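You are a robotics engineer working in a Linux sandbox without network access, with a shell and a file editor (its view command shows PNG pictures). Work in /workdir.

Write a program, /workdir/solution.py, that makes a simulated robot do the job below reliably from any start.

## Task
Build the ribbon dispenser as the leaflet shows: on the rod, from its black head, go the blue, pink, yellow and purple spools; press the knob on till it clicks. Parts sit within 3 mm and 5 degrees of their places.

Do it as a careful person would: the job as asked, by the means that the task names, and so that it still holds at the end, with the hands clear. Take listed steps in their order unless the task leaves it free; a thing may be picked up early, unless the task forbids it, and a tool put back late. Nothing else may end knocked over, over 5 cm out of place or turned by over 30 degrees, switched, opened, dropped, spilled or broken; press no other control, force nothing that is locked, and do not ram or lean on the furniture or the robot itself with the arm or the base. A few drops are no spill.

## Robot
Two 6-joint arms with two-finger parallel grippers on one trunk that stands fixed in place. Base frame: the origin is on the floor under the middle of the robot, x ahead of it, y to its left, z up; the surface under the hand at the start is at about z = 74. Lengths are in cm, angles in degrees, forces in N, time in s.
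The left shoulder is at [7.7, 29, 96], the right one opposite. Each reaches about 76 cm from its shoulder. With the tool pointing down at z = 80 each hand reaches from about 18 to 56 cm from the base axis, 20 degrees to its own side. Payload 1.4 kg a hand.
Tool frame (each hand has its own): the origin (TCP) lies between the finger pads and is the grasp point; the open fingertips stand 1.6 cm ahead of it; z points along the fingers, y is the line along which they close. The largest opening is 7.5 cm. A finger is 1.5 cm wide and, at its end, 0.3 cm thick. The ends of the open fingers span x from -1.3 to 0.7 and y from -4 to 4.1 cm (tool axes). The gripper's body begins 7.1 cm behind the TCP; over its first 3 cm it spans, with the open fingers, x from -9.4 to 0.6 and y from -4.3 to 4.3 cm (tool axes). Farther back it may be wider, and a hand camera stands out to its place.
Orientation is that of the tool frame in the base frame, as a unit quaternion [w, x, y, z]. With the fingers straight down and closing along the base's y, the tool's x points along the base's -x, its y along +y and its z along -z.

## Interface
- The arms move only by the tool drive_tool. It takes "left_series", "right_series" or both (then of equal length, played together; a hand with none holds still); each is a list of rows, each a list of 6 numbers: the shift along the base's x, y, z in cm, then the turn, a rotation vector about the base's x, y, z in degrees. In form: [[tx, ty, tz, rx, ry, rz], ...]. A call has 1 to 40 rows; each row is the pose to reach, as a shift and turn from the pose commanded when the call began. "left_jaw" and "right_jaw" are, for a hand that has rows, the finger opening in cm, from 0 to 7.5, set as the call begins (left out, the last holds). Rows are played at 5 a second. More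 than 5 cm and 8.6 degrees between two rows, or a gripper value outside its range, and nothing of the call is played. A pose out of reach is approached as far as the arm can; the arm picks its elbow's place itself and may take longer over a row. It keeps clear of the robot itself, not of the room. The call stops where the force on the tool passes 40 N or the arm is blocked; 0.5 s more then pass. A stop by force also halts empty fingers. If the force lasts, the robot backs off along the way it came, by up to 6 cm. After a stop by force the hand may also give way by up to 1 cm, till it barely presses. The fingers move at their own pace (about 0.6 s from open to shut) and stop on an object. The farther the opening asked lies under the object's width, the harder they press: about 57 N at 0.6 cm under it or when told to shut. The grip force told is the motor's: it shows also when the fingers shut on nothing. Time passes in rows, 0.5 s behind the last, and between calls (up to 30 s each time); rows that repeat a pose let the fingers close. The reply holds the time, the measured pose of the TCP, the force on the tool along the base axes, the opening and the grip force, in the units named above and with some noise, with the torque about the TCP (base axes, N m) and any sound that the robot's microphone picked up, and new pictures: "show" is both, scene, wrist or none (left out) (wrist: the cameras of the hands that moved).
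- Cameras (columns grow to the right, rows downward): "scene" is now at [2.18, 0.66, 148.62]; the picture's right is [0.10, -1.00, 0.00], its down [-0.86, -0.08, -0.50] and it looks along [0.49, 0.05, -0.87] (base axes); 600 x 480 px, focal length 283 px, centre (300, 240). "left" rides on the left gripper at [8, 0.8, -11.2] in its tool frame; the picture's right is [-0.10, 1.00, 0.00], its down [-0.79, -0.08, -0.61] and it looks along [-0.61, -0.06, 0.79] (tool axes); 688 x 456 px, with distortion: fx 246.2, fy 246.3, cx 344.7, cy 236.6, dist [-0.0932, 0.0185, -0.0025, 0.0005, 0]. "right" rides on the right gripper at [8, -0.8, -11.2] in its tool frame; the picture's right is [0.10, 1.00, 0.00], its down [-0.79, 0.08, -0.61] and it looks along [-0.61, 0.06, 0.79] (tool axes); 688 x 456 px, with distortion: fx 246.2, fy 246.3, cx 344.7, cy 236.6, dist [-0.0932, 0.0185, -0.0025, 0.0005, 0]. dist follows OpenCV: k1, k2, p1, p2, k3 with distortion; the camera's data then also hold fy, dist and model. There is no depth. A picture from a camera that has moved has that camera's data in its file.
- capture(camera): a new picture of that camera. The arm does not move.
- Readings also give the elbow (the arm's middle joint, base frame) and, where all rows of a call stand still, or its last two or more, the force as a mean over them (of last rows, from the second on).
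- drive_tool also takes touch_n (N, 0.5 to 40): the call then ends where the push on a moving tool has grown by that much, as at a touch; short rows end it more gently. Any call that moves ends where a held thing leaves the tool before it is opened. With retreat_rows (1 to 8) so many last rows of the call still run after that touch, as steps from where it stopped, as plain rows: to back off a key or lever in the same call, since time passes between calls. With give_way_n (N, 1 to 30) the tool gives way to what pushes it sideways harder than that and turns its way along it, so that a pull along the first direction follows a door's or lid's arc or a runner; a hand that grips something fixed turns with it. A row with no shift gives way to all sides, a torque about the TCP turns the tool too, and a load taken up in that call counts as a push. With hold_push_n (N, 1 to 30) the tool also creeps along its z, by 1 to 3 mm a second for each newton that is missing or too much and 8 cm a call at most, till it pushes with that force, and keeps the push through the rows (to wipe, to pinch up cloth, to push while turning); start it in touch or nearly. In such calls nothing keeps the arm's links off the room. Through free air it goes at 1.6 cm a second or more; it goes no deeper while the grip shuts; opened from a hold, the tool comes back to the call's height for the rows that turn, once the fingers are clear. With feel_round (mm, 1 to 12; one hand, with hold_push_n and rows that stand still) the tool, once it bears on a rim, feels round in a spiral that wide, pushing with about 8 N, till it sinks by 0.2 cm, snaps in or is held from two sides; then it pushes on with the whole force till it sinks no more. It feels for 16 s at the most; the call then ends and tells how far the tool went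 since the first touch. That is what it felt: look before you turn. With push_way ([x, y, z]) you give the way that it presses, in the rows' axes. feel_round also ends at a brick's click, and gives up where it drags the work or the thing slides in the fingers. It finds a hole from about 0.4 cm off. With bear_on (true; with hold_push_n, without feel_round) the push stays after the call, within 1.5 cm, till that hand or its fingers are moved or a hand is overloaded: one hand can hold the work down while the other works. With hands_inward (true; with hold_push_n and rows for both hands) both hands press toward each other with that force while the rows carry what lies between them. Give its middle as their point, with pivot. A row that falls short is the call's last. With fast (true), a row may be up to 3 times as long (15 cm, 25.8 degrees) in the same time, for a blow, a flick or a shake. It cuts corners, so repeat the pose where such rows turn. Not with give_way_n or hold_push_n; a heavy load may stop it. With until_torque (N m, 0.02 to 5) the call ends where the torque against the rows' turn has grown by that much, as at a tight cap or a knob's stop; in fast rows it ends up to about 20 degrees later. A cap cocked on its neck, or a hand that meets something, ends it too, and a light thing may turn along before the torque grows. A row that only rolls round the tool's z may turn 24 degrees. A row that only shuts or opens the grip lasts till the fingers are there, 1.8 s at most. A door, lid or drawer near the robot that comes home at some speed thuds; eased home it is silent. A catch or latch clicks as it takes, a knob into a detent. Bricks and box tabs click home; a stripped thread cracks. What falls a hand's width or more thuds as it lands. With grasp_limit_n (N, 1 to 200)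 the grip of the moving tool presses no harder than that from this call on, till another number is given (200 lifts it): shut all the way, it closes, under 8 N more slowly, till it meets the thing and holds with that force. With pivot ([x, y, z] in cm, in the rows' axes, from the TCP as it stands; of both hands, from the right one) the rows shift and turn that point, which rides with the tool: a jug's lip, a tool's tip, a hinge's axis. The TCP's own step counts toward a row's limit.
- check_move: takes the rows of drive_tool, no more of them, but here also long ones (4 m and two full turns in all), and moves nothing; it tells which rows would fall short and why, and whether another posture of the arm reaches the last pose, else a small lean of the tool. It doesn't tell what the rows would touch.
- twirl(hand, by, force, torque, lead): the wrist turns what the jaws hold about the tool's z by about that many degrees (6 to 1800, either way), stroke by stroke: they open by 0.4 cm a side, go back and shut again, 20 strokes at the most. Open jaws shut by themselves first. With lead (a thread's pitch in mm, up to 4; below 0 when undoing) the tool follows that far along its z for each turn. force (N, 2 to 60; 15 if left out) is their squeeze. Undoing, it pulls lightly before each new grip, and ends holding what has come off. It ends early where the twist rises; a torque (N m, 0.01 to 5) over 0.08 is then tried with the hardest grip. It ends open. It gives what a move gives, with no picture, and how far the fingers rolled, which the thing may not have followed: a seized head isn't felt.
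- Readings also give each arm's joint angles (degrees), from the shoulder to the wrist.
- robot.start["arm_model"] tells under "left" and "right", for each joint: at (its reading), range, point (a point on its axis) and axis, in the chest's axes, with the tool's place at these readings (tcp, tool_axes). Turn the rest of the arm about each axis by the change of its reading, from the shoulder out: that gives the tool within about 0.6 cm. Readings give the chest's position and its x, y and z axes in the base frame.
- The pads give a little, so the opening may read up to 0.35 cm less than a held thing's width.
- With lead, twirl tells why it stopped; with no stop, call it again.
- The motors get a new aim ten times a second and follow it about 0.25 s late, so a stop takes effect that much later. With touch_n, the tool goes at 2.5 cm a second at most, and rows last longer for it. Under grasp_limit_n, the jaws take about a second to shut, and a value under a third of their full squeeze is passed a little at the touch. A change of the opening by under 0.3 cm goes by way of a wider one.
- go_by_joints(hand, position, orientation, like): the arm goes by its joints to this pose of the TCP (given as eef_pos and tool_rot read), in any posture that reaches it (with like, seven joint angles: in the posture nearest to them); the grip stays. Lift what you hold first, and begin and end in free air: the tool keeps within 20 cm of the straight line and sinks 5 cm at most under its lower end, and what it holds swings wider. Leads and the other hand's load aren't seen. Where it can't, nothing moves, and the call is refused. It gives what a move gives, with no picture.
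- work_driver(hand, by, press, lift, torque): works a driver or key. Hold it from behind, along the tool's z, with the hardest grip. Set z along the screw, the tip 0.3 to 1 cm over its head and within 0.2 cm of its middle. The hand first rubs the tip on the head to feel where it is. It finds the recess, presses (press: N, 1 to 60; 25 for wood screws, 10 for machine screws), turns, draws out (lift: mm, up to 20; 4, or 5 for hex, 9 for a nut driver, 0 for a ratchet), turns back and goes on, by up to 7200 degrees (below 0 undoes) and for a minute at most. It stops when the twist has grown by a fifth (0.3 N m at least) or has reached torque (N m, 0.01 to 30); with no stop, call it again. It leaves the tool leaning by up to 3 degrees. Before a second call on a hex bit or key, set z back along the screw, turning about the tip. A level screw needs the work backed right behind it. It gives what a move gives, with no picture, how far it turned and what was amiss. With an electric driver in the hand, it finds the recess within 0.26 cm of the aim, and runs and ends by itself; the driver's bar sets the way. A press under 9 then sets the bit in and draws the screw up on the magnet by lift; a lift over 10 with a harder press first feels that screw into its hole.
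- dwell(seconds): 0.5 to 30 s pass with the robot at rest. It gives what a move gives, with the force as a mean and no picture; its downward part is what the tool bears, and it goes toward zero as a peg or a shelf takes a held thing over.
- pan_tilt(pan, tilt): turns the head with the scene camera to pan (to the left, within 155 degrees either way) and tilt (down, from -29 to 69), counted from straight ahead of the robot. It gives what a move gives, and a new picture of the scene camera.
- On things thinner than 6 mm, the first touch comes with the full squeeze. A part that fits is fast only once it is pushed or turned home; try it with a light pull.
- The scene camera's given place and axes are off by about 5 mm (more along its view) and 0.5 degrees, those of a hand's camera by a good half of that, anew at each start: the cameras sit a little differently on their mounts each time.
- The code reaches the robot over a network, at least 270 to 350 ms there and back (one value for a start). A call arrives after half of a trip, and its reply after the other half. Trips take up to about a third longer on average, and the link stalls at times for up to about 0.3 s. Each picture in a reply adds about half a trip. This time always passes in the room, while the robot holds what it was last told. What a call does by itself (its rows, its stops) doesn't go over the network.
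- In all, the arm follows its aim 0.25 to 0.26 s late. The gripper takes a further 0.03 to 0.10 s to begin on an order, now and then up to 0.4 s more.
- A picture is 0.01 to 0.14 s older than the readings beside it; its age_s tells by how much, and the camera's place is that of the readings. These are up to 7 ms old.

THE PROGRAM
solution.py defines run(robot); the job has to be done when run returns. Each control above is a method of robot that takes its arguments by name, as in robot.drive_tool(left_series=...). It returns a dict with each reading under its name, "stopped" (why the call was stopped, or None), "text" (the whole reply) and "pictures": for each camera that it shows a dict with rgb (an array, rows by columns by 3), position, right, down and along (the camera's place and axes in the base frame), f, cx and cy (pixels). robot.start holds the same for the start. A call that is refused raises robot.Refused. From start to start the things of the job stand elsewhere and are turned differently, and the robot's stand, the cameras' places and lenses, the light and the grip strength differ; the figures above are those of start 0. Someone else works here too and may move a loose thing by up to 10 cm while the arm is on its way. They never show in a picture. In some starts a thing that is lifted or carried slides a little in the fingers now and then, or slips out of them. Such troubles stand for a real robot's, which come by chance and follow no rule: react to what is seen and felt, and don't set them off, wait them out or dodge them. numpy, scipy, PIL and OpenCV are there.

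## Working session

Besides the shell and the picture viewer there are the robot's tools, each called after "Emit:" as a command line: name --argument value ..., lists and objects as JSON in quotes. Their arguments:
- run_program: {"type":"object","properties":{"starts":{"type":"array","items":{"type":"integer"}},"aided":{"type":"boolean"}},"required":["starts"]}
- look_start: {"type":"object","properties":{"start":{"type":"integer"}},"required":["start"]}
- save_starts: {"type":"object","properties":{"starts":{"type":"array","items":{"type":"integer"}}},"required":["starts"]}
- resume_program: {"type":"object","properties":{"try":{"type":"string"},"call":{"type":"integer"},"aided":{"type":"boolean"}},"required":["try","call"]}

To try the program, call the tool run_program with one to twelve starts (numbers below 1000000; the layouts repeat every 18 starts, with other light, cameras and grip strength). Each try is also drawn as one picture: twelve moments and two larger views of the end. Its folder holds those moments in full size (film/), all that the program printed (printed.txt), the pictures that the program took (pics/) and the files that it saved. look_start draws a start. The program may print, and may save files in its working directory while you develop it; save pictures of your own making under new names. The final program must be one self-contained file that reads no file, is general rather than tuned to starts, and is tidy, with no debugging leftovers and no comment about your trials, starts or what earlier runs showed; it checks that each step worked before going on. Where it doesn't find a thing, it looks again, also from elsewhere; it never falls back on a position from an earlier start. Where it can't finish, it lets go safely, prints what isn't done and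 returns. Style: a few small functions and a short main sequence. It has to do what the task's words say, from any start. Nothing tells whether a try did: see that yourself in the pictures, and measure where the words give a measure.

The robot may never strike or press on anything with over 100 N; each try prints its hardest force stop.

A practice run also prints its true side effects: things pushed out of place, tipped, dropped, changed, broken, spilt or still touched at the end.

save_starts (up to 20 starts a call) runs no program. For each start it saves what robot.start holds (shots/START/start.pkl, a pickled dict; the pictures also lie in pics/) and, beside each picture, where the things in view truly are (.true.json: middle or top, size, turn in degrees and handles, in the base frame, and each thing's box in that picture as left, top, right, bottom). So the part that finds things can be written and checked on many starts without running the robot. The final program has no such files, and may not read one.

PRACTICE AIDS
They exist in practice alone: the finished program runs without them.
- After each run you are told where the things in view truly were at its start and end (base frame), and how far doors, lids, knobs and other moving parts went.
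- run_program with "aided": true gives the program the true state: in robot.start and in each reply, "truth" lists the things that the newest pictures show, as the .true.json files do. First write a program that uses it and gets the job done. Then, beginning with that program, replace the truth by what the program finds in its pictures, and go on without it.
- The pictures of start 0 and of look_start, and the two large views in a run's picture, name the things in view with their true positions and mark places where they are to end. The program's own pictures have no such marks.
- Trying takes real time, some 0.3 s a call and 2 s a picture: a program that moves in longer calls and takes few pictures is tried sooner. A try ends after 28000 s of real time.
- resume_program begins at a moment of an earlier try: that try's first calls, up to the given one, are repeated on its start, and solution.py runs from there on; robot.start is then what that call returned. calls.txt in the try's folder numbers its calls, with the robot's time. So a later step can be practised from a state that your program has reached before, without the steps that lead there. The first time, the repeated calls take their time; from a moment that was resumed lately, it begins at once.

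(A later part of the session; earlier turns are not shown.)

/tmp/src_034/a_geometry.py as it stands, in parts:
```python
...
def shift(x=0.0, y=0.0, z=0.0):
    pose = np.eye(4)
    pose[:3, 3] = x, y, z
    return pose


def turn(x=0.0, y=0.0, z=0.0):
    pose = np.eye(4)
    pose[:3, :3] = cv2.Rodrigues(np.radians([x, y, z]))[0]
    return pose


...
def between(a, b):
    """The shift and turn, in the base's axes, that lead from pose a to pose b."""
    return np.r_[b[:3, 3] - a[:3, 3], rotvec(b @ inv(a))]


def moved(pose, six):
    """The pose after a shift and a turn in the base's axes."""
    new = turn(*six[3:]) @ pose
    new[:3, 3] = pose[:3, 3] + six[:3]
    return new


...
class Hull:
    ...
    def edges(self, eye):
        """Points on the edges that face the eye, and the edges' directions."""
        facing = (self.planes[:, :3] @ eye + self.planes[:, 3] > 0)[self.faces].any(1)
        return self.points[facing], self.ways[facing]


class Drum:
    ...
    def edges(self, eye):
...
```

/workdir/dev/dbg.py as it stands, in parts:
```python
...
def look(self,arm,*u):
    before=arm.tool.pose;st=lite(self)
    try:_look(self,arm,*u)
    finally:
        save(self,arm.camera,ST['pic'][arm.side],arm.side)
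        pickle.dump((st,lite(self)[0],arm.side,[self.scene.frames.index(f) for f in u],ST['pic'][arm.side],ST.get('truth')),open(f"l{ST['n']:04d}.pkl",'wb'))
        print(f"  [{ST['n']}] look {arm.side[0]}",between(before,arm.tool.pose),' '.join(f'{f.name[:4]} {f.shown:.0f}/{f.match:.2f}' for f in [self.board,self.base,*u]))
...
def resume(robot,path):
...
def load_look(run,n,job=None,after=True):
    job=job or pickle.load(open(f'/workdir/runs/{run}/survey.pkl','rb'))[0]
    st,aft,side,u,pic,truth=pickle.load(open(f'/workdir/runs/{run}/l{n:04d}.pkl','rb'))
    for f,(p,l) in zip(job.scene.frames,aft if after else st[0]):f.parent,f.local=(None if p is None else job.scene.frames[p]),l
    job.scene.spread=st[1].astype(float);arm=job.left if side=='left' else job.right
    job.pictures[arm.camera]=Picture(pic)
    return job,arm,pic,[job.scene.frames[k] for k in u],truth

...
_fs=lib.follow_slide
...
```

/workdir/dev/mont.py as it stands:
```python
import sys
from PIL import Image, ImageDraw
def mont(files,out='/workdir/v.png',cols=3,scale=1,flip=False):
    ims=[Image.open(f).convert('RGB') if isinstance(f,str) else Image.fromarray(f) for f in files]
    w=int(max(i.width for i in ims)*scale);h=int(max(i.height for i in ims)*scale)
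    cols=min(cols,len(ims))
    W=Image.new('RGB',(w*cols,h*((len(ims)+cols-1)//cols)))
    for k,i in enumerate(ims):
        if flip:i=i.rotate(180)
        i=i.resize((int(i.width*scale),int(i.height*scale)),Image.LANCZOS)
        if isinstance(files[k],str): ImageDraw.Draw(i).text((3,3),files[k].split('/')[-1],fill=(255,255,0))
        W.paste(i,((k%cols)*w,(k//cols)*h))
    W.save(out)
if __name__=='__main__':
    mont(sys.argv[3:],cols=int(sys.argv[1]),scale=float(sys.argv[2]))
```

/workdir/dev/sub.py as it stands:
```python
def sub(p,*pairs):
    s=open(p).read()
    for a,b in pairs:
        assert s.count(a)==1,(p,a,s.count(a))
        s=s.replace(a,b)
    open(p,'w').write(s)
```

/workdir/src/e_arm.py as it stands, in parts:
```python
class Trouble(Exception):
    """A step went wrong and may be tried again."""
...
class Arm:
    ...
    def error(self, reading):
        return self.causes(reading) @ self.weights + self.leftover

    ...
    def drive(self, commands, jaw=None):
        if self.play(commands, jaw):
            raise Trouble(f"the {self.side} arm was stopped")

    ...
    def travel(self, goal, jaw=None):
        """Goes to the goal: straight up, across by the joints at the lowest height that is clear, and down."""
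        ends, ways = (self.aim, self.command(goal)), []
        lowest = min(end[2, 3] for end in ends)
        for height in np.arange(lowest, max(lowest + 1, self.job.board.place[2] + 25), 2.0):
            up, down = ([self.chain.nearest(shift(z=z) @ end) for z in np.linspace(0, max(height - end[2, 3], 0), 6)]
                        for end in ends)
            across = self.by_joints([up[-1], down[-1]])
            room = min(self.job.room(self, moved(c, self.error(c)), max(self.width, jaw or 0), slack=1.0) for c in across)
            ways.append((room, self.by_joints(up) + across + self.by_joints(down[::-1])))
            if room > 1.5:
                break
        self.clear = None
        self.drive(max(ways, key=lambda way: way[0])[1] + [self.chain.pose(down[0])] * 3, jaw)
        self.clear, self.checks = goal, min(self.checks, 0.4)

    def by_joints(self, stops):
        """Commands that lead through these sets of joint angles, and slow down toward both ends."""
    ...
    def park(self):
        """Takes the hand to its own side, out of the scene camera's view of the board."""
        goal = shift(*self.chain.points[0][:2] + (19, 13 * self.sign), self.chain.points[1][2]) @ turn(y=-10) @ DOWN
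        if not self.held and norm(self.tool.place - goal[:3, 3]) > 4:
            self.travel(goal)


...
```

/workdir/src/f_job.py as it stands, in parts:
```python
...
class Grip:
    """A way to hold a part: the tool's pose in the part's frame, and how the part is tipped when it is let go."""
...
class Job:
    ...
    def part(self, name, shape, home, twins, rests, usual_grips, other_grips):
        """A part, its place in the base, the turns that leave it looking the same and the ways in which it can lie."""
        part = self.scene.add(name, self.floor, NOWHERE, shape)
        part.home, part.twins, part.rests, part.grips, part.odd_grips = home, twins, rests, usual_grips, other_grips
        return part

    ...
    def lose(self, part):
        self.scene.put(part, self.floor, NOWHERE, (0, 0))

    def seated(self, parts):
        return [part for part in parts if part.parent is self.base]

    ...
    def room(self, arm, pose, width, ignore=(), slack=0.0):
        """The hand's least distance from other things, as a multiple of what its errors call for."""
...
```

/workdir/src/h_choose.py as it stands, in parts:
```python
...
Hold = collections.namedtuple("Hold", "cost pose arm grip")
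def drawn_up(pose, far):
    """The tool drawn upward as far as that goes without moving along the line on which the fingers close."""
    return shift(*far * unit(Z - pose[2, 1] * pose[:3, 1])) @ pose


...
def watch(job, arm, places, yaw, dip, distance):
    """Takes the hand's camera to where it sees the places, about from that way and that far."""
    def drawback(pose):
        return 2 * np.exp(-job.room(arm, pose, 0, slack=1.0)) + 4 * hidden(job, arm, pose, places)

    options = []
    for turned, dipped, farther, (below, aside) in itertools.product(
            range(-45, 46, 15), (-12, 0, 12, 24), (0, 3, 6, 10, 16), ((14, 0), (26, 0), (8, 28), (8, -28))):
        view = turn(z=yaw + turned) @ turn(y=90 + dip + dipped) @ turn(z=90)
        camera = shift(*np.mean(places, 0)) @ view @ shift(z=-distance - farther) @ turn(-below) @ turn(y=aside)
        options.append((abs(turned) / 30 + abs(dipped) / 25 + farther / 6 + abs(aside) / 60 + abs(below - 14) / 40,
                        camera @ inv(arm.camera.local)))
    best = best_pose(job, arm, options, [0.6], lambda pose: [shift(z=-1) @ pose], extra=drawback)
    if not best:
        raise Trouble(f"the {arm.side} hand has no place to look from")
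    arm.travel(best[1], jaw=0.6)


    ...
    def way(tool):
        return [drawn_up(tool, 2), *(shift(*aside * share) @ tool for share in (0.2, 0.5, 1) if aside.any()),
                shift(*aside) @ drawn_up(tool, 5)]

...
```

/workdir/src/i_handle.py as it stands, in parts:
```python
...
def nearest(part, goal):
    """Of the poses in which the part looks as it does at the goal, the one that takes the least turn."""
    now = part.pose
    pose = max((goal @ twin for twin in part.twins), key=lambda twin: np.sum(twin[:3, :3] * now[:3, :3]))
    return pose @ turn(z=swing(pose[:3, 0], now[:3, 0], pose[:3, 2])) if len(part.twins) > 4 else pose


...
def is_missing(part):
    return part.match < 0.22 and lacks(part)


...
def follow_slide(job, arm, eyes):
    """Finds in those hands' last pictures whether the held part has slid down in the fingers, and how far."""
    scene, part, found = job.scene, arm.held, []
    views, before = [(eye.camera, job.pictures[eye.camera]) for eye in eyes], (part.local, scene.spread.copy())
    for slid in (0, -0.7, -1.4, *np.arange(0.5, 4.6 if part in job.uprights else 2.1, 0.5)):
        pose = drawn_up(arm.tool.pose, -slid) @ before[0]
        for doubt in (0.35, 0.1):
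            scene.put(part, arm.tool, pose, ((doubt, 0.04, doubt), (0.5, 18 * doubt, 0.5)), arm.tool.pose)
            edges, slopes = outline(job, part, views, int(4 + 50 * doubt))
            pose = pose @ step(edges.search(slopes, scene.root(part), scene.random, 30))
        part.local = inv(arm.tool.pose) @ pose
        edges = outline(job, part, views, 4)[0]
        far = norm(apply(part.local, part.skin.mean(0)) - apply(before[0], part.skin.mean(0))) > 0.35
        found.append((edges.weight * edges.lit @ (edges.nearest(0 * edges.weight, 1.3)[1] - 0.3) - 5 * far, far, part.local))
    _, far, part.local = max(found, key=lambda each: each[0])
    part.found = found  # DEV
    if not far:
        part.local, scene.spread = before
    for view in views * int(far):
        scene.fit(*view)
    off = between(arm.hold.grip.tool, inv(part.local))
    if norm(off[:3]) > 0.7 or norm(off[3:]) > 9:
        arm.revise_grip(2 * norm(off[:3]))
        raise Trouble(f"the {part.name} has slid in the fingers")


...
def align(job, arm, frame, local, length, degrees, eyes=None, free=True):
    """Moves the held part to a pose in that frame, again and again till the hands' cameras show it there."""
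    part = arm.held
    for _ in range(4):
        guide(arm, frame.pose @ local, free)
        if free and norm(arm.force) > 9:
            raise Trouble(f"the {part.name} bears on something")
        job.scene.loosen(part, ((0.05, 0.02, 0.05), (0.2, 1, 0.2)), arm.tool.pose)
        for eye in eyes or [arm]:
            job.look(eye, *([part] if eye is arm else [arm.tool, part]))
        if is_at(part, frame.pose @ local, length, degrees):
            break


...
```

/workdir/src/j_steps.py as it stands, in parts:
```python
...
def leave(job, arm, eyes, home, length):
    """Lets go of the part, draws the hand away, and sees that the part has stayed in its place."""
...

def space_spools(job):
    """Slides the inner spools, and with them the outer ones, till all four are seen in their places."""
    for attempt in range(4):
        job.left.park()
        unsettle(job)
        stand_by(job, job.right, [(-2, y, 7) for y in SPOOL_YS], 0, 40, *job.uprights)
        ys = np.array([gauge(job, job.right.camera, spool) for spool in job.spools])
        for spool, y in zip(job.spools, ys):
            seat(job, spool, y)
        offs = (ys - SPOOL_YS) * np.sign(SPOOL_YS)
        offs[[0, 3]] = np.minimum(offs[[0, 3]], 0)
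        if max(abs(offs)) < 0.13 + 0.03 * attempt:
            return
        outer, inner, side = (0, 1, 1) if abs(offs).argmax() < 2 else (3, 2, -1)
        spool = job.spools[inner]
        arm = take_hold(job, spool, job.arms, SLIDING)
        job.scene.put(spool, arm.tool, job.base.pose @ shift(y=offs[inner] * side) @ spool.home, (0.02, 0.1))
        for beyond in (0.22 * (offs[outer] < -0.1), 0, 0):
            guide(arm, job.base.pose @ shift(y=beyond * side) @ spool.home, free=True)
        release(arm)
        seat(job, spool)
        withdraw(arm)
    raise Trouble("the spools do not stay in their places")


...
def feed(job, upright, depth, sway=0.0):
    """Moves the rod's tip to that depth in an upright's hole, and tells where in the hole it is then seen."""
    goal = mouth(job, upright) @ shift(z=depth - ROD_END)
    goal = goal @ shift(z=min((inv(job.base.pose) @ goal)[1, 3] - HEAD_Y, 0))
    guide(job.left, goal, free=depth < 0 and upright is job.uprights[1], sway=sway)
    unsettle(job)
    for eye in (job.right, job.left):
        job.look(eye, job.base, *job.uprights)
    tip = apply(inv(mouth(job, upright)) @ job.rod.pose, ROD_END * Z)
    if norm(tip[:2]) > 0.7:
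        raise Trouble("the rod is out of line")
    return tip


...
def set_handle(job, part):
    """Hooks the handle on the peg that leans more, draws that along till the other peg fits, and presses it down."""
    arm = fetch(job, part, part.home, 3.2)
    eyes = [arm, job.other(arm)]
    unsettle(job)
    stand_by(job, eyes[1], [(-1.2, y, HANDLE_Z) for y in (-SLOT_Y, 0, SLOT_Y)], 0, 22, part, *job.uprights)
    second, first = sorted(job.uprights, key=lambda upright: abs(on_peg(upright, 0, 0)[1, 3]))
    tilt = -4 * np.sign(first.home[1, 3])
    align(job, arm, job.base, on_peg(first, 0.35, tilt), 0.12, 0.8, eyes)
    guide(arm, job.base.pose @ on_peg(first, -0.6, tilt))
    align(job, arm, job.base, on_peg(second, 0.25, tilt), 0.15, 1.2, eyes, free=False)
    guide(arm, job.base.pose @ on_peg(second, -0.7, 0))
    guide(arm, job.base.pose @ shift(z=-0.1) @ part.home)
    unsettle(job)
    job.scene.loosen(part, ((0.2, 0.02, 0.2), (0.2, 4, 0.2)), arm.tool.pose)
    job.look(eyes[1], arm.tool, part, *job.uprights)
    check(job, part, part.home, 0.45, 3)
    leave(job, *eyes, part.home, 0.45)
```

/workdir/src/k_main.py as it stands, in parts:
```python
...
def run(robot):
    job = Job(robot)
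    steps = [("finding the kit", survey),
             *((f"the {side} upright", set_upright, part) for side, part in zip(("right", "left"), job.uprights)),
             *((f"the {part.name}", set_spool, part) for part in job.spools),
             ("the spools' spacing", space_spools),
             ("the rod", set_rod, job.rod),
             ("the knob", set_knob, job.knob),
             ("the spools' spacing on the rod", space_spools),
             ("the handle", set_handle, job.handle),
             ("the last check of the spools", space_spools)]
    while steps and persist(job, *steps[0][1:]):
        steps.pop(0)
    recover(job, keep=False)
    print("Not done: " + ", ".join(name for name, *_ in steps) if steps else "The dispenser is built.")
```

```bash
cd /workdir; python - <<'E'
import sys; sys.path.insert(0,'dev')
from sub import sub
sub('src/i_handle.py',
('''    for slid in (0, -0.7, -1.4, *np.arange(0.5, 4.6 if part in job.uprights else 2.1, 0.5)):
        pose = drawn_up(arm.tool.pose, -slid) @ before[0]
''','''    slides = [(down, 0, 0) for down in np.arange(-1.2, 4.5 if part in job.uprights else 2, 0.6)]
    for down, aside, twist in slides + [(0.6, 0.8, 0), (0.6, -0.8, 0), *((0.3, 0, t) for t in (-30, -12, 12, 30))]:
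        pose = drawn_up(arm.tool.pose, -down) @ shift(aside) @ turn(y=twist) @ before[0]
'''),
('''            job.look(eye, *([part] if eye is arm else [arm.tool, part]))
''','''            job.look(eye, part)
        follow_slide(job, arm, eyes or [arm])
'''),
("if norm(off[:3]) > 0.7 or norm(off[3:]) > 9:","if norm(off[:3]) > 0.8 or norm(off[3:]) > 11:"))
sub('src/j_steps.py',
('''        job.look(eye, job.base, *job.uprights)
''','''        job.look(eye, job.base, *job.uprights)
    if upright is job.uprights[1]:
        follow_slide(job, job.left, job.arms)
'''),
("job.look(eyes[1], arm.tool, part, *job.uprights)","job.look(eyes[1], part, *job.uprights)"),
("def space_spools(job):","def space_spools(job, limits=(0.13, 0.16, 0.19, 0.22)):"),
("    for attempt in range(4):\n        job.left.park()","    for limit in limits:\n        job.left.park()"),
("< 0.13 + 0.03 * attempt:","< limit:"),
('''        ys = np.array([gauge''','''        if job.seated([job.handle]) and is_missing(job.handle):
            job.lose(job.handle)
            raise Trouble("the handle has come off")
        ys = np.array([gauge'''),
('''    leave(job, *eyes, part.home, 0.45)
''','''    leave(job, *eyes, part.home, 0.45)


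def look_over(job):
    """Sees that the spools and the handle have stayed in their places, and mends what has not."""
    if not job.seated([job.handle]):
        set_handle(job, job.handle)
    space_spools(job, (0.23, 0.23, 0.25))
'''))
sub('src/k_main.py',('''("the last check of the spools", space_spools)''','''("the last check", look_over)'''))
sub('src/h_choose.py',("(-12, 0, 12, 24), (0, 3","range(-36, 25, 12), (0, 3"),("abs(dipped) / 25 +","abs(dipped) / 25 + 3 * (dipped < -12) +"))
sub('src/e_arm.py',
('''            room = min(self.job.room(self, moved(c, self.error(c)), max(self.width, jaw or 0), slack=1.0) for c in across)
            ways.append((room, self.by_joints(up) + across + self.by_joints(down[::-1])))
''','''            room = min(self.job.room(self, moved(c, self.error(c)), width, slack=1.0)
                       for c, width in [*zip(across, itertools.repeat(jaw or self.width)), *zip(across, [self.width] * 4)])
            ways.append((room, self.by_joints(up), across + self.by_joints(down[::-1])))
'''),
('''        self.clear = None
        self.drive(max(ways, key=lambda way: way[0])[1] + [self.chain.pose(down[0])] * 3, jaw)
''','''        self.clear, (_, rise, rest) = None, max(ways, key=lambda way: way[0])
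        if jaw and self.job.room(self, self.tool.pose, jaw, slack=1.0) < 1.5:
            self.drive(rise)
            rise = []
        self.drive(rise + rest + [self.chain.pose(down[0])] * 3, jaw)
'''))
E
cat > dev/t3.py <<'E'
import sys;sys.path.insert(0,'/workdir/dev')
from dbg import *
import dbg,glob,re
job=resume(None,'runs/037_start29/step0.pkl')
for a in sys.argv[1:]:
    ns=sorted(int(f[-8:-4]) for f in glob.glob(f'runs/{a}/l0*.pkl'));out=[];t=time.time();cnt=0
    for n in ns:
        if n+1 in ns:continue
        eyes=[load_look(a,k,job)[1] for k in (n-1,n) if k in ns]
        for arm in job.arms:
            arm.held=next((p for p in job.parts if p.parent is arm.tool),None)
            for f in arm.fingers:f.pinched=bool(arm.held)
        for arm in job.arms:
            if part:=arm.held:
                l=part.local;arm.hold=Hold(0,0,arm,Grip(0,inv(l),1,np.eye(4)));cnt+=1
                try:dbg._fs(job,arm,eyes)
                except Trouble:pass
                near=max([f[0] for f in part.found if not f[1]],default=-99);far=max([f[0] for f in part.found if f[1]],default=-99)
                if far>near-2:out.append('%s%d(%.0f>%.0f)'%(part.name[:2],n,near,far)+(str(between(inv(l),inv(part.local)).round(1)) if far>near else ''))
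    print(a,cnt,*out,'%.0fs'%(time.time()-t))
E
(python dev/t3.py 038_start{2,3,32,6} & python dev/t3.py 038_start{11,17} 026_start{5,7,10} >/tmp/o2; wait; cat /tmp/o2) 2>&1 | sed 's/0\././g' | tr -s ' '| tail -20
```

```text
038_start2 72 ro281(8>6) ro287(0>0) 36s
038_start3 84 up28(38>56)[-.1 -.1 .8 .7 -.9 .3] up31(38>56)[-. -. .8 .3 -.8 -.1] up34(38>52)[-. -. .8 .2 -.5 . ] up37(37>51)[-. -. .8 .1 -.5 . ] up40(-99>53)[-. -. .8 .2 -.6 . ] up43(33>55)[-. -. .9 .1 -.5 -. ] up46(38>55)[-. -. .9 .2 -.6 -.1] up54(22>22)[ . . .7 .1 -.2 .1] up56(23>26)[-. . .7 .1 -.3 . ] up58(22>25)[ . . .8 . -. .1] up60(23>25)[-. . .7 .1 -.3 .1] up62(23>26)[-. . .7 . -.2 . ] up70(17>38)[ . . 1. .1 -.1 -.3] up94(-2>44)[ . -. .5 . .5 -.4] 50s
038_start32 56 bl100(2>2)[ -.3 . -.1 -. -3.2 -. ] ye172(7>6) 26s
038_start6 66 pi123(40>38) pi125(41>41) ye164(5>4) ro249(1>1) ro252(10>10)[ .2 -. . .4 1.8 .1] ro255(10>12)[ .2 . . -.4 1.2 -.1] ro258(11>11)[ .4 -. . .4 1.6 .1] kn289(9>7) 37s
038_start11 69 up75(16>14) ye184(0>3)[ 1.3 . -.2 -.1 -4.7 . ] 34s
038_start17 70 pi189(1>-1) ro363(13>14)[ .4 -. . .4 .5 . ] 39s
026_start5 83 up35(34>35)[-. -. .9 -.3 -.4 -.2] up75(44>48)[ . -. .6 -.2 -.2 -.2] up81(42>45)[ . -. .6 -.1 -.3 -.1] up84(43>44)[ . -. .5 . .1 -. ] pi233(4>7)[ .1 -1.1 -.2 -5.3 -.8 . ] pi235(5>10)[ .1 -1.1 -.2 -4.2 -.6 -. ] ro263(74>77)[-. .6 . -.4 . -.1] ro266(74>84)[-.1 .7 . -.3 .1 -.2] ro270(73>74)[-.1 .7 -. -.3 .2 -.2] ro275(7>7) ro278(7>6) 50s
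026_start7 77 pi352(6>6) 40s
026_start10 67 up39(28>26) 34s
```

```bash
cd /workdir; python - <<'E'
import sys; sys.path.insert(0,'dev')
from sub import sub
sub('src/i_handle.py',
('''        found.append((edges.weight * edges.lit @ (edges.nearest(0 * edges.weight, 1.3)[1] - 0.3) - 5 * far, far, part.local))
    _, far, part.local = max(found, key=lambda each: each[0])
''','''        support = edges.weight * edges.lit @ (edges.nearest(0 * edges.weight, 1.3)[1] - 0.3)
        if support > 20 or not far:
            found.append((support - 8 * far, far, part.local))
    _, far, part.local = max(found, key=lambda each: each[0], default=(0, False, None))
'''))
E
dev/go "troubles=14,drops=[6,7,8]"
```

```text
(no output)
```

Emit:
run_program --starts '[14,8,12,16,9,10]' --aided true

```text
start 14: the program ran to its end; ended at 2368 s after 645 calls; force stops 0; side effects: none; picture: runs/040_start14/film.png
truly, at the start (base frame, cm): dispenser upright middle [55.0, 21.5, 80.0], turned -90.0 degrees; dispenser upright middle [55.0, 27.5, 80.0], turned -90.0 degrees; blue ribbon spool middle [56.0, -20.0, 75.9], turned -90.0 degrees; pink ribbon spool middle [47.5, -11.0, 75.9], turned -90.0 degrees; yellow ribbon spool middle [56.0, -11.0, 75.9], turned -90.0 degrees; purple ribbon spool middle [47.5, -20.0, 75.9], turned -90.0 degrees; steel spool rod middle [45.7, 28.1, 76.6], turned 0.0 degrees; dispenser handle middle [45.5, 7.0, 75.2], turned -90.0 degrees; red rod knob middle [45.5, -5.0, 75.5], turned -90.0 degrees; red napkin middle [46.4, -44.5, 75.7], its own corners [[52.9, -34.8, 74.5], [48.7, -41.4, 74.0], [38.7, -54.0, 74.1], [50.9, -43.3, 77.8]], 28% lying open
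truly, at the end (base frame, cm): dispenser upright middle [55.0, -1.2, 80.6], turned -90.0 degrees; dispenser upright middle [55.0, 11.0, 80.6], turned -90.0 degrees; blue ribbon spool middle [55.1, 9.2, 79.7], turned 0.0 degrees; pink ribbon spool middle [55.0, 6.4, 79.7], turned 180.0 degrees; yellow ribbon spool middle [55.0, 3.6, 79.7], turned 180.0 degrees; purple ribbon spool middle [55.0, 0.6, 79.7], turned 0.0 degrees; steel spool rod middle [55.1, 5.2, 79.6], turned 0.0 degrees; dispenser handle middle [55.1, 5.0, 85.0], turned -90.0 degrees; red rod knob middle [55.1, -2.7, 79.6], turned 180.0 degrees; red napkin middle [46.4, -44.5, 75.7], its own corners [[52.9, -34.8, 74.5], [48.7, -41.4, 74.0], [38.7, -54.0, 74.1], [50.9, -43.3, 77.8]], 28% lying open

start 8: the program ran to its end; ended at 2768 s after 810 calls; force stops 0; side effects: none; picture: runs/040_start8/film.png
truly, at the start (base frame, cm): dispenser upright middle [45.0, 11.5, 80.0], turned -90.0 degrees; dispenser upright middle [45.0, 17.5, 80.0], turned -90.0 degrees; blue ribbon spool middle [46.0, -30.0, 75.9], turned -90.0 degrees; pink ribbon spool middle [37.5, -21.0, 75.9], turned -90.0 degrees; yellow ribbon spool middle [46.0, -21.0, 75.9], turned -90.0 degrees; purple ribbon spool middle [37.5, -30.0, 75.9], turned -90.0 degrees; steel spool rod middle [35.7, 18.1, 76.6], turned 0.0 degrees; dispenser handle middle [35.5, -3.0, 75.2], turned -90.0 degrees; red rod knob middle [35.5, -15.0, 75.5], turned -90.0 degrees; ribbon project board middle [41.5, -5.0, 75.5], turned -90.0 degrees; dispenser base middle [45.0, -5.0, 76.1], turned -90.0 degrees
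truly, at the end (base frame, cm): dispenser upright middle [46.7, -12.4, 79.3], turned -84.0 degrees; dispenser upright middle [45.4, -0.4, 81.1], turned -84.0 degrees; blue ribbon spool middle [45.0, -2.4, 79.9], turned -11.0 degrees; pink ribbon spool middle [45.1, -5.1, 79.8], turned -172.0 degrees; yellow ribbon spool middle [45.3, -7.9, 79.7], turned -174.0 degrees; purple ribbon spool middle [45.6, -10.6, 79.7], turned 6.0 degrees; steel spool rod middle [45.4, -6.1, 79.8], turned -178.0 degrees; dispenser handle middle [38.2, -4.7, 75.2], turned -89.0 degrees; red rod knob middle [45.8, -14.0, 79.2], turned -179.0 degrees; red napkin middle [36.4, -54.5, 75.7], its own corners [[42.9, -44.8, 74.5], [38.7, -51.4, 74.0], [28.7, -64.0, 74.1], [40.9, -53.3, 77.8]], 28% lying open; folded cream t-shirt middle [57.3, -54.3, 77.1], turned -89.0 degrees; folded cream t-shirt middle [56.6, -53.8, 75.0], turned -91.0 degrees

start 12: the program ran to its end; ended at 1433 s after 422 calls; force stops 0; side effects: none; picture: runs/040_start12/film.png
truly, at the start (base frame, cm): dispenser upright middle [50.0, 16.5, 80.0], turned -90.0 degrees; dispenser upright middle [50.0, 22.5, 80.0], turned -90.0 degrees; blue ribbon spool middle [51.0, -25.0, 75.9], turned -90.0 degrees; pink ribbon spool middle [42.5, -16.0, 75.9], turned -90.0 degrees; yellow ribbon spool middle [51.0, -16.0, 75.9], turned -90.0 degrees; purple ribbon spool middle [42.5, -25.0, 75.9], turned -90.0 degrees; steel spool rod middle [40.7, 23.1, 76.6], turned 0.0 degrees; dispenser handle middle [40.5, 2.0, 75.2], turned -90.0 degrees; red rod knob middle [40.5, -10.0, 75.5], turned -90.0 degrees; red napkin middle [41.4, -49.5, 75.7], its own corners [[47.9, -39.8, 74.5], [43.7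, -46.4, 74.0], [33.7, -59.0, 74.1], [45.9, -48.3, 77.8]], 28% lying open; ribbon project board middle [46.5, 0.0, 75.5], turned -90.0 degrees; dispenser base middle [50.0, 0.0, 76.1], turned -90.0 degrees; folded cream t-shirt middle [62.3, -49.3, 77.1], turned -89.0 degrees; folded cream t-shirt middle [61.6, -48.8, 75.0], turned -91.0 degrees
truly, at the end (base frame, cm): dispenser upright middle [50.0, -6.1, 80.6], turned -90.0 degrees; dispenser upright middle [50.0, 6.1, 80.6], turned -90.0 degrees; blue ribbon spool middle [50.0, 4.3, 79.7], turned 0.0 degrees; pink ribbon spool middle [50.0, 1.3, 79.7], turned 0.0 degrees; yellow ribbon spool middle [50.0, -1.4, 79.7], turned 0.0 degrees; purple ribbon spool middle [50.0, -4.3, 79.7], turned 0.0 degrees; steel spool rod middle [50.0, 0.4, 79.6], turned 0.0 degrees; dispenser handle middle [50.0, 0.0, 85.0], turned -90.0 degrees; red rod knob middle [50.0, -7.6, 79.6], turned 0.0 degrees; red napkin middle [41.4, -49.5, 75.7], its own corners [[47.9, -39.8, 74.5], [43.7, -46.4, 74.0], [33.7, -59.0, 74.1], [45.9, -48.3, 77.8]], 28% lying open; folded cream t-shirt middle [62.3, -49.3, 77.1], turned -89.0 degrees; folded cream t-shirt middle [61.6, -48.8, 75.0], turned -91.0 degrees

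start 16: the program ran to its end; ended at 1387 s after 419 calls; force stops 1, the hardest at 40 N; side effects: rd rod is still touched; picture: runs/040_start16/film.png
truly, at the start (base frame, cm): dispenser upright middle [50.0, 21.5, 80.0], turned -90.0 degrees; dispenser upright middle [50.0, 27.5, 80.0], turned -90.0 degrees; blue ribbon spool middle [51.0, -20.0, 75.9], turned -90.0 degrees; pink ribbon spool middle [42.5, -11.0, 75.9], turned -90.0 degrees; yellow ribbon spool middle [51.0, -11.0, 75.9], turned -90.0 degrees; purple ribbon spool middle [42.5, -20.0, 75.9], turned -90.0 degrees; steel spool rod middle [40.7, 28.1, 76.6], turned 0.0 degrees; dispenser handle middle [40.5, 7.0, 75.2], turned -90.0 degrees; red rod knob middle [40.5, -5.0, 75.5], turned -90.0 degrees; red napkin middle [41.4, -44.5, 75.7], its own corners [[47.9, -34.8, 74.5], [43.7, -41.4, 74.0], [33.7, -54.0, 74.1], [45.9, -43.3, 77.8]], 28% lying open; ribbon project board middle [46.5, 5.0, 75.5], turned -90.0 degrees; dispenser base middle [50.0, 5.0, 76.1], turned -90.0 degrees; folded cream t-shirt middle [62.3, -44.3, 77.1], turned -89.0 degrees; folded cream t-shirt middle [61.6, -43.8, 75.0], turned -91.0 degrees
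truly, at the end (base frame, cm): dispenser upright middle [50.0, -1.1, 80.6], turned -90.0 degrees; dispenser upright middle [50.0, 11.0, 80.6], turned -90.0 degrees; blue ribbon spool middle [50.0, 9.2, 79.7], turned 0.0 degrees; pink ribbon spool middle [50.0, 6.4, 79.7], turned 180.0 degrees; yellow ribbon spool middle [50.0, 3.6, 79.7], turned 180.0 degrees; purple ribbon spool middle [50.0, 0.7, 79.7], turned 0.0 degrees; steel spool rod middle [37.1, 15.8, 96.4], turned -128.0 degrees; dispenser handle middle [40.5, 7.0, 75.2], turned -90.0 degrees; red rod knob middle [40.5, -5.0, 75.5], turned -90.0 degrees; ribbon project board middle [46.5, 5.0, 75.5], turned -90.0 degrees; dispenser base middle [50.0, 5.0, 76.1], turned -90.0 degrees; dispenser leaflet middle [73.4, 2.1, 87.3], turned -95.0 degrees

start 9: the program ran to its end; ended at 2743 s after 871 calls; force stops 0; side effects: rd rod is still touched; rd knob is still touched; picture: runs/040_start9/film.png
truly, at the start (base frame, cm): dispenser upright middle [50.0, 21.5, 80.0], turned -90.0 degrees; dispenser upright middle [50.0, 27.5, 80.0], turned -90.0 degrees; blue ribbon spool middle [51.0, -20.0, 75.9], turned -90.0 degrees; pink ribbon spool middle [42.5, -11.0, 75.9], turned -90.0 degrees; yellow ribbon spool middle [51.0, -11.0, 75.9], turned -90.0 degrees; purple ribbon spool middle [42.5, -20.0, 75.9], turned -90.0 degrees; steel spool rod middle [40.7, 28.2, 76.6], turned 0.0 degrees; dispenser handle middle [40.5, 7.0, 75.2], turned -90.0 degrees; red rod knob middle [40.5, -5.0, 75.5], turned -90.0 degrees; ribbon project board middle [46.5, 5.0, 75.5], turned -90.0 degrees; red napkin middle [41.4, -44.5, 75.7], its own corners [[48.0, -34.7, 74.5], [43.7, -41.4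, 74.0], [33.8, -54.0, 74.1], [45.9, -43.3, 77.8]], 28% lying open; dispenser base middle [50.0, 5.0, 76.1], turned -90.0 degrees; dispenser leaflet middle [71.3, 9.4, 87.3], turned -91.0 degrees; folded cream t-shirt middle [62.3, -44.3, 77.1], turned -89.0 degrees; folded cream t-shirt middle [61.7, -43.7, 75.0], turned -91.0 degrees
truly, at the end (base frame, cm): dispenser upright middle [50.3, -1.7, 80.9], turned -89.0 degrees; dispenser upright middle [50.0, 10.2, 80.6], turned -89.0 degrees; blue ribbon spool middle [50.0, 8.1, 79.7], turned 1.0 degrees; pink ribbon spool middle [50.1, 5.5, 79.7], turned 1.0 degrees; yellow ribbon spool middle [50.1, 2.7, 79.7], turned 1.0 degrees; purple ribbon spool middle [50.2, 0.1, 79.7], turned 4.0 degrees; steel spool rod middle [50.2, 4.5, 79.9], turned -175.0 degrees; dispenser handle middle [40.6, 6.8, 75.2], turned -90.0 degrees; red rod knob middle [50.4, -4.6, 79.1], turned -179.0 degrees; ribbon project board middle [46.6, 4.6, 75.5], turned -90.0 degrees; dispenser base middle [50.1, 4.4, 76.1], turned -89.0 degrees; dispenser leaflet middle [71.3, 9.4, 87.3], turned -91.0 degrees; red napkin middle [41.4, -44.5, 75.7], its own corners [[48.0, -34.7, 74.5], [43.7, -41.4, 74.0], [33.8, -54.0, 74.1], [45.9, -43.3, 77.8]], 28% lying open

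start 10: the program ran to its end; ended at 1658 s after 465 calls; force stops 0; side effects: none; picture: runs/040_start10/film.png
truly, at the start (base frame, cm): dispenser upright middle [40.0, 26.5, 80.0], turned -90.0 degrees; dispenser upright middle [40.0, 32.5, 80.0], turned -90.0 degrees; blue ribbon spool middle [41.0, -15.0, 75.9], turned -90.0 degrees; pink ribbon spool middle [32.5, -6.0, 75.9], turned -90.0 degrees; yellow ribbon spool middle [41.0, -6.0, 75.9], turned -90.0 degrees; purple ribbon spool middle [32.5, -15.0, 75.9], turned -90.0 degrees; steel spool rod middle [30.7, 33.1, 76.6], turned 0.0 degrees; dispenser handle middle [30.5, 12.0, 75.2], turned -90.0 degrees; red rod knob middle [30.5, 0.0, 75.5], turned -90.0 degrees; ribbon project board middle [36.5, 10.0, 75.5], turned -90.0 degrees; dispenser base middle [40.0, 10.0, 76.1], turned -90.0 degrees; dispenser leaflet middle [63.8, 21.5, 87.3], turned -85.0 degrees; red napkin middle [31.4, -39.5, 75.7], its own corners [[38.0, -29.8, 74.5], [33.7, -36.4, 74.0], [23.7, -49.0, 74.1], [35.9, -38.3, 77.8]], 28% lying open
truly, at the end (base frame, cm): dispenser upright middle [40.1, 3.9, 80.6], turned -91.0 degrees; dispenser upright middle [40.0, 16.1, 80.6], turned -90.0 degrees; blue ribbon spool middle [40.0, 14.1, 79.7], turned 0.0 degrees; pink ribbon spool middle [40.0, 11.3, 79.7], turned 180.0 degrees; yellow ribbon spool middle [40.0, 8.4, 79.7], turned 0.0 degrees; purple ribbon spool middle [40.0, 5.8, 79.7], turned 0.0 degrees; steel spool rod middle [40.0, 10.4, 79.6], turned 0.0 degrees; dispenser handle middle [40.0, 10.1, 85.0], turned -90.0 degrees; red rod knob middle [40.0, 2.5, 79.6], turned 0.0 degrees; red napkin middle [31.4, -39.5, 75.7], its own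 corners [[38.0, -29.8, 74.5], [33.7, -36.4, 74.0], [23.7, -49.0, 74.1], [35.9, -38.3, 77.8]], 28% lying open; folded cream t-shirt middle [52.3, -39.3, 77.1], turned -89.0 degrees; folded cream t-shirt middle [51.7, -38.8, 75.0], turned -91.0 degrees; ribbon project board middle [36.5, 10.0, 75.5], turned -90.0 degrees; dispenser base middle [40.0, 10.0, 76.1], turned -90.0 degrees
```

```bash
cd /workdir; sed -i 's/heard: snap"/heard: snap|the held thing left|heard: thud"/; s/if(r++>2)/if(r++>0)/' dev/s2; X=DROP W=125 dev/s2 040_start{14,8,12,16,9,10} | cut -c1-100
```

```text
== 040_start14
169:set_spool: the blue spool is no longer where it was
204:set_spool: the right camera does not show what it should
291: [168] drive_tool ["right hand out of reach, approached as far as the arm can: row 2 (row 2: the
296:set_spool: the right arm was stopped
413: FOLLOW rod 88 .14 .14 [-45.8 -35.02 -1076.51 -89.62 -.42 -.42]
458:DROP rod 18 of 28
461:set_rod: the rod slipped out of the fingers
578: FOLLOW base 110 .28 .32 [-.12 -.03 0 0 -.01 -.33]
582:DROP knob 9 of 45
585:set_knob: the knob slipped out of the fingers
717:DROP handle 17 of 22
719:set_handle: the handle slipped out of the fingers
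755:set_handle: the handle has slid in the fingers
761:set_handle: there is no way to grip the handle
767:set_handle: there is no way to grip the handle
773:set_handle: there is no way to grip the handle
806:set_handle: the handle is no longer where it was
838:set_handle: the fingers missed the handle
908:set_handle: the left arm was stopped
998:The dispenser is built.
 0:13 1:41 2:75 3:131 4:158 5:203 6:238 7:259 8:345 9:406 10:448 11:617 12:639
991:STEP 12 look_over True call 639 t2350 cpu685 peg-6.15 peg6.05 bl4.18 pi1.44 ye-1.40 pu-4.36 ro6.
7 x 990:GAUGE [4.18, 1.44, -1.4, -4.36] R-6.2 L6.0 bl4.2 pi1.4 ye-1.4 pu-4.4 l rod.2 andle.0 knob-7.
== 040_start8
300:set_spool: the purple spool slipped out of the fingers
346:set_spool: the purple spool slipped out of the fingers
449:DROP rod 23 of 28
451:set_rod: the rod slipped out of the fingers
552:DROP knob 12 of 46
555:set_knob: the knob slipped out of the fingers
585: FOLLOW handle 111 .28 .56 [-.11 .19 -.13 -.7 -.72 0]
676:set_knob: the knob does not click
771:set_knob: the knob does not click
888:set_knob: the knob does not click
987:set_knob: the knob does not click
1121:DROP handle 18 of 23
1123:set_handle: the handle slipped out of the fingers
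1161:set_handle: the handle slipped out of the fingers
1195:set_handle: the fingers missed the handle
1225:set_handle: there is no way to grip the handle
1233:set_handle: there is no way to grip the handle
1240:set_handle: there is no way to grip the handle
1247:set_handle: there is no way to grip the handle
1248:GAVE UP
 0:13 1:44 2:84 3:112 4:139 5:167 6:254 7:271 8:336 9:700 10:733
1113:STEP 10 space_spools True call 733 t2399 cpu390 peg-4.78 peg6.13 bl4.28 pi1.24 ye-1.48 pu-4.10 
5 x 1112:GAUGE [4.28, 1.24, -1.48, -4.1] R6.1 bl4.3 pi1.3 ye-1.5 pu-4.1 l rod.5 knob-7.4
== 040_start12
353:DROP rod 14 of 27
356:set_rod: the rod slipped out of the fingers
475:DROP knob 16 of 49
478:set_knob: the knob slipped out of the fingers
596:DROP handle 19 of 24
598:set_handle: the handle slipped out of the fingers
671:The dispenser is built.
 0:13 1:41 2:78 3:106 4:134 5:161 6:191 7:208 8:284 9:349 10:366 11:412 12:416
664:STEP 12 look_over True call 416 t1416 cpu247 peg-6.06 peg6.18 bl4.24 pi1.40 ye-1.40 pu-4.24 ro6.
5 x 663:GAUGE [4.24, 1.4, -1.4, -4.24] R-6.1 L6.1 bl4.3 pi1.3 ye-1.4 pu-4.3 l rod.4 andle.0 knob-7.6
== 040_start16
406:DROP rod 13 of 27
409:set_rod: the rod slipped out of the fingers
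471:set_rod: the rod has slid in the fingers
490:set_rod: the rod has slid in the fingers
530: FOLLOW rod 112 .27 .62 [.24 .52 .75 .67 -1.14 3.5]
535: FOLLOW rod 98 .26 .67 [-.05 .36 -.63 1.29 .18 -2.64]
550:set_rod: the rod is out of line
585:set_rod: the rod has slid in the fingers
589: [382] drive_tool ['left hand out of reach, approached as far as the arm can: row 33 (row 33: th
600:set_rod: the left arm was stopped
606: [390] drive_tool ['stopped in row 7 (right hand): the force on the tool passed its limit at 40 
613:set_rod: the left arm was stopped
626:set_rod: the left arm was stopped
638:set_rod: the left arm was stopped
650:set_rod: the left arm was stopped
677:Not done: the rod, the knob, the spools' spacing on the rod, the handle, the last check
 0:12 1:67 2:99 3:126 4:153 5:181 6:213 7:253 8:414
665:STEP 8 set_rod False call 414 t1380 cpu278 peg-6.16 peg6.04 bl4.12 pi1.42 ye-1.33 pu-4.33 | R-6.
3 x 395:GAUGE [4.22, 1.48, -1.38, -4.32] R-6.1 L6.1 bl4.2 pi1.4 ye-1.4 pu-4.3
== 040_start9
129: FOLLOW handle 117 .20 .54 [.15 .11 -.03 -3.71 -13.83 .47]
372:DROP rod 22 of 28
374:set_rod: the rod slipped out of the fingers
430:set_rod: the rod has slid in the fingers
449:set_rod: the rod has slid in the fingers
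461:set_rod: the rod has slid in the fingers
500: FOLLOW rod 114 .28 .56 [-.06 .25 .82 1.39 1.17 7.8]
505: FOLLOW rod 95 .26 .62 [.12 .38 -.6 1.74 -1.18 -6.51]
512: FOLLOW rod 116 .28 .57 [-.21 .16 .79 .44 1.57 4.34]
599:set_rod: the rod does not go through an upright
640:set_rod: the rod has slid in the fingers
668:set_rod: the rod has slid in the fingers
680:set_rod: the rod has slid in the fingers
779:DROP knob 19 of 47
782:set_knob: the knob slipped out of the fingers
826:set_knob: the knob has slid in the fingers
939:set_knob: the knob does not click
1039:set_knob: the knob does not click
1155:set_knob: the knob does not click
1265:set_knob: the knob does not click
1356:set_knob: the knob does not click
1357:GAVE UP
 0:13 1:48 2:87 3:116 4:144 5:172 6:202 7:219 8:471
768:STEP 8 set_rod True call 471 t1558 cpu275 peg-5.89 peg6.05 bl3.87 pi1.20 ye-1.54 pu-4.22 ro6.70 
2 x 361:GAUGE [4.08, 1.44, -1.32, -4.28] R-6.1 L6.1 bl4.2 pi1.4 ye-1.3 pu-4.2
== 040_start10
189: FOLLOW pink spool 150 .01 .78 [-2.93 -.74 -.05 -.08 .09 -10.06]
191:set_spool: the pink spool is no longer where it was
372:DROP rod 7 of 28
375:set_rod: the rod slipped out of the fingers
489:DROP knob 19 of 62
492:set_knob: the knob slipped out of the fingers
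541:set_knob: the knob is held the wrong way round
653:DROP handle 7 of 24
656:set_handle: the handle slipped out of the fingers
740:The dispenser is built.
 0:13 1:41 2:72 3:98 4:141 5:169 6:198 7:215 8:287 9:377 10:398 11:456 12:459
733:STEP 12 look_over True call 459 t1639 cpu351 peg-6.06 peg6.10 bl4.14 pi1.40 ye-1.50 pu-4.20 ro6.
5 x 732:GAUGE [4.14, 1.4, -1.5, -4.2] L6.1 bl4.1 pi1.3 ye-1.6 pu-4.2 l rod.4 andle.1 knob-7.5
```

```bash
cd /workdir; dev/q 040_start16 430 492 | grep -vE "^(pick|set_rod rod|spot)" | cut -c1-120;  dev/q 040_start9 395 432 | grep -vE "^(pick|set_rod rod|spot)" | cut -c1-120
```

```text
 .44 [-2.18 26.79 1.14 93 .52 .5] [.44, .41, .19, .19]
regrip rod 
 [280] look l [.14 .1 -.05 -.07 -.21 .19] boar 175/.70 base 0/.00 rod 140/.58
 [282] look l [.01 -.06 -.02 .08 -.34 -.06] boar 160/.70 base 0/.00 rod 110/.45
 [286] look l [0 .02 -.07 .36 -.09 .05] boar 98/.56 base 178/.63 rod 82/.50
 inhand rod [.31 .1 -.1 -.08 3.86 .25] 
 [288] look l [.04 -.02 .02 .02 .03 -.03] boar 67/.56 base 191/.62 rod 83/.56
 inhand rod [.35 .11 -.13 -.01 3.63 .23] 
 miss rod [.03 .02 .08 -.21 0 .08]
 [293] look l [-.04 .11 .06 .26 .14 .22] boar 70/.57 base 189/.66 rod 107/.66
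 [295] look l [.04 -.02 .06 .06 .02 -.36] boar 33/.66 base 198/.58 rod 82/.60
 [300] look l [-.01 -.15 -.05 -.59 .04 -.09] boar 132/.73 base 0/.00 rod 97/.68
 inhand rod [.28 .06 .14 1.01 .05 .19] 
 [303] look r [-.05 .01 .14 -.2 -.08 -.05] boar 187/.77 base 133/.51 base 133/.51 rod 73/.61
 inhand rod [.14 .05 .05 1.1 -2.54 .21] 
 [305] look r [.33 -.12 -.01 0 .25 -.27] boar 241/.68 base 198/.68 base 198/.68 rod 128/.63
 inhand rod [-.09 .03 -.09 1.03 -1.96 .23] 
 [307] look l [-.04 .07 -.03 .02 -.11 -.06] boar 132/.72 base 0/.00 rod 93/.56
 [308] look r [0 0 -.01 .04 .05 .07] boar 242/.69 base 198/.66 rod 127/.58
 inhand rod [0 0 0 0 0 0] SLIDE [-.59 -.06 .87 .23 -.12 .14]
set_rod: the rod has slid in the fingers
 [315] look l [0 .13 -.01 .01 -.01 .2] boar 137/.75 base 0/.00 rod 97/.71
 inhand rod [-.33 0 -.23 -.4 1.09 .01] 
 [318] look r [-.18 .09 .07 .05 .03 .34] boar 186/.78 base 136/.52 base 136/.52 rod 70/.66
 inhand rod [-.47 -.01 -.32 -.31 -.8 0] 
 [320] look r [.2 -.08 -.08 -.04 -.1 -.36] boar 253/.67 base 207/.66 base 207/.66 rod 128/.61
 inhand rod [0 0 0 0 0 0] 
set_rod: the rod has slid in the fingers
 .41 [3.44 22.99 2.48 92.5 .89 .86] [.41, .24, .21, .2]
 [246] look l [-.01 -.06 .03 .47 .18 -.04] boar 166/.76 base 32/.81
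 .36 [3.32 22.83 2.67 90.82 .05 -.08] [.36, .34, .21, .21]
 [249] look r [-.01 .04 .01 -.21 .27 .05] boar 298/.68 base 169/.65
 .39 [3.35 22.9 2.6 90.14 -.2 -.3] [.39, .34, .31, .2]
 [252] look l [.06 .1 -.03 -.62 -.59 -.13] boar 130/.75 base 0/.00 rod 111/.50
 [254] look l [.03 .01 -.03 -.12 -.2 .04] boar 120/.68 base 0/.00 rod 105/.52
 [257] look l [.01 .05 .05 .18 .03 -.02] boar 130/.73 base 0/.00 rod 93/.59
 inhand rod [.43 .04 .23 .37 2.76 .23] 
 [260] look r [.03 -.04 .02 .16 -.01 .14] boar 188/.75 base 139/.53 base 139/.53 rod 72/.54
 inhand rod [.28 .03 .17 .32 -.21 .24] 
 [262] look r [.04 .13 -.01 -.04 -.04 -.45] boar 246/.63 base 206/.58 base 206/.58 rod 128/.59
 inhand rod [.05 .02 .04 .27 .24 .25] 
 [264] look l [-.06 -.06 -.08 -.09 -.03 -.17] boar 129/.73 base 0/.00 rod 88/.51
 [265] look r [.01 .01 -.01 -.01 .06 .08] boar 246/.66 base 205/.60 rod 125/.58
 inhand rod [0 0 0 0 0 0] SLIDE [-.58 -.02 .88 .07 .1 .07]
set_rod: the rod has slid in the fingers
```

```bash
cd /workdir; python dev/t3.py 040_start16 | sed 's/0\././g' | tr -s ' ' | cut -c1-600; R=runs/040_start16; python dev/mont.py 2 0.7 $R/o0305_right.jpg $R/o0308_right.jpg $R/o0307_left.jpg $R/o0320_right.jpg
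```

```text
040_start16 66 up54(-99>30)[ .1 -. .4 .3 1.5 -.2] ro308(66>65) ro328(13>25)[ .6 .1 .4 -.8 6.8 -.2] ro347(66>68)[ .8 .1 .5 .1 .2 -.2] ro350(31>32)[-.1 -.2 -1. .4 1. .4] ro353(59>62)[-.5 -. -.3 .1 -3.4 -. ] ro359(39>62)[-.8 -. -.6 -.1 .2 .1] ro380(61>66)[ .9 . .5 . .1 -.1] 36s
```

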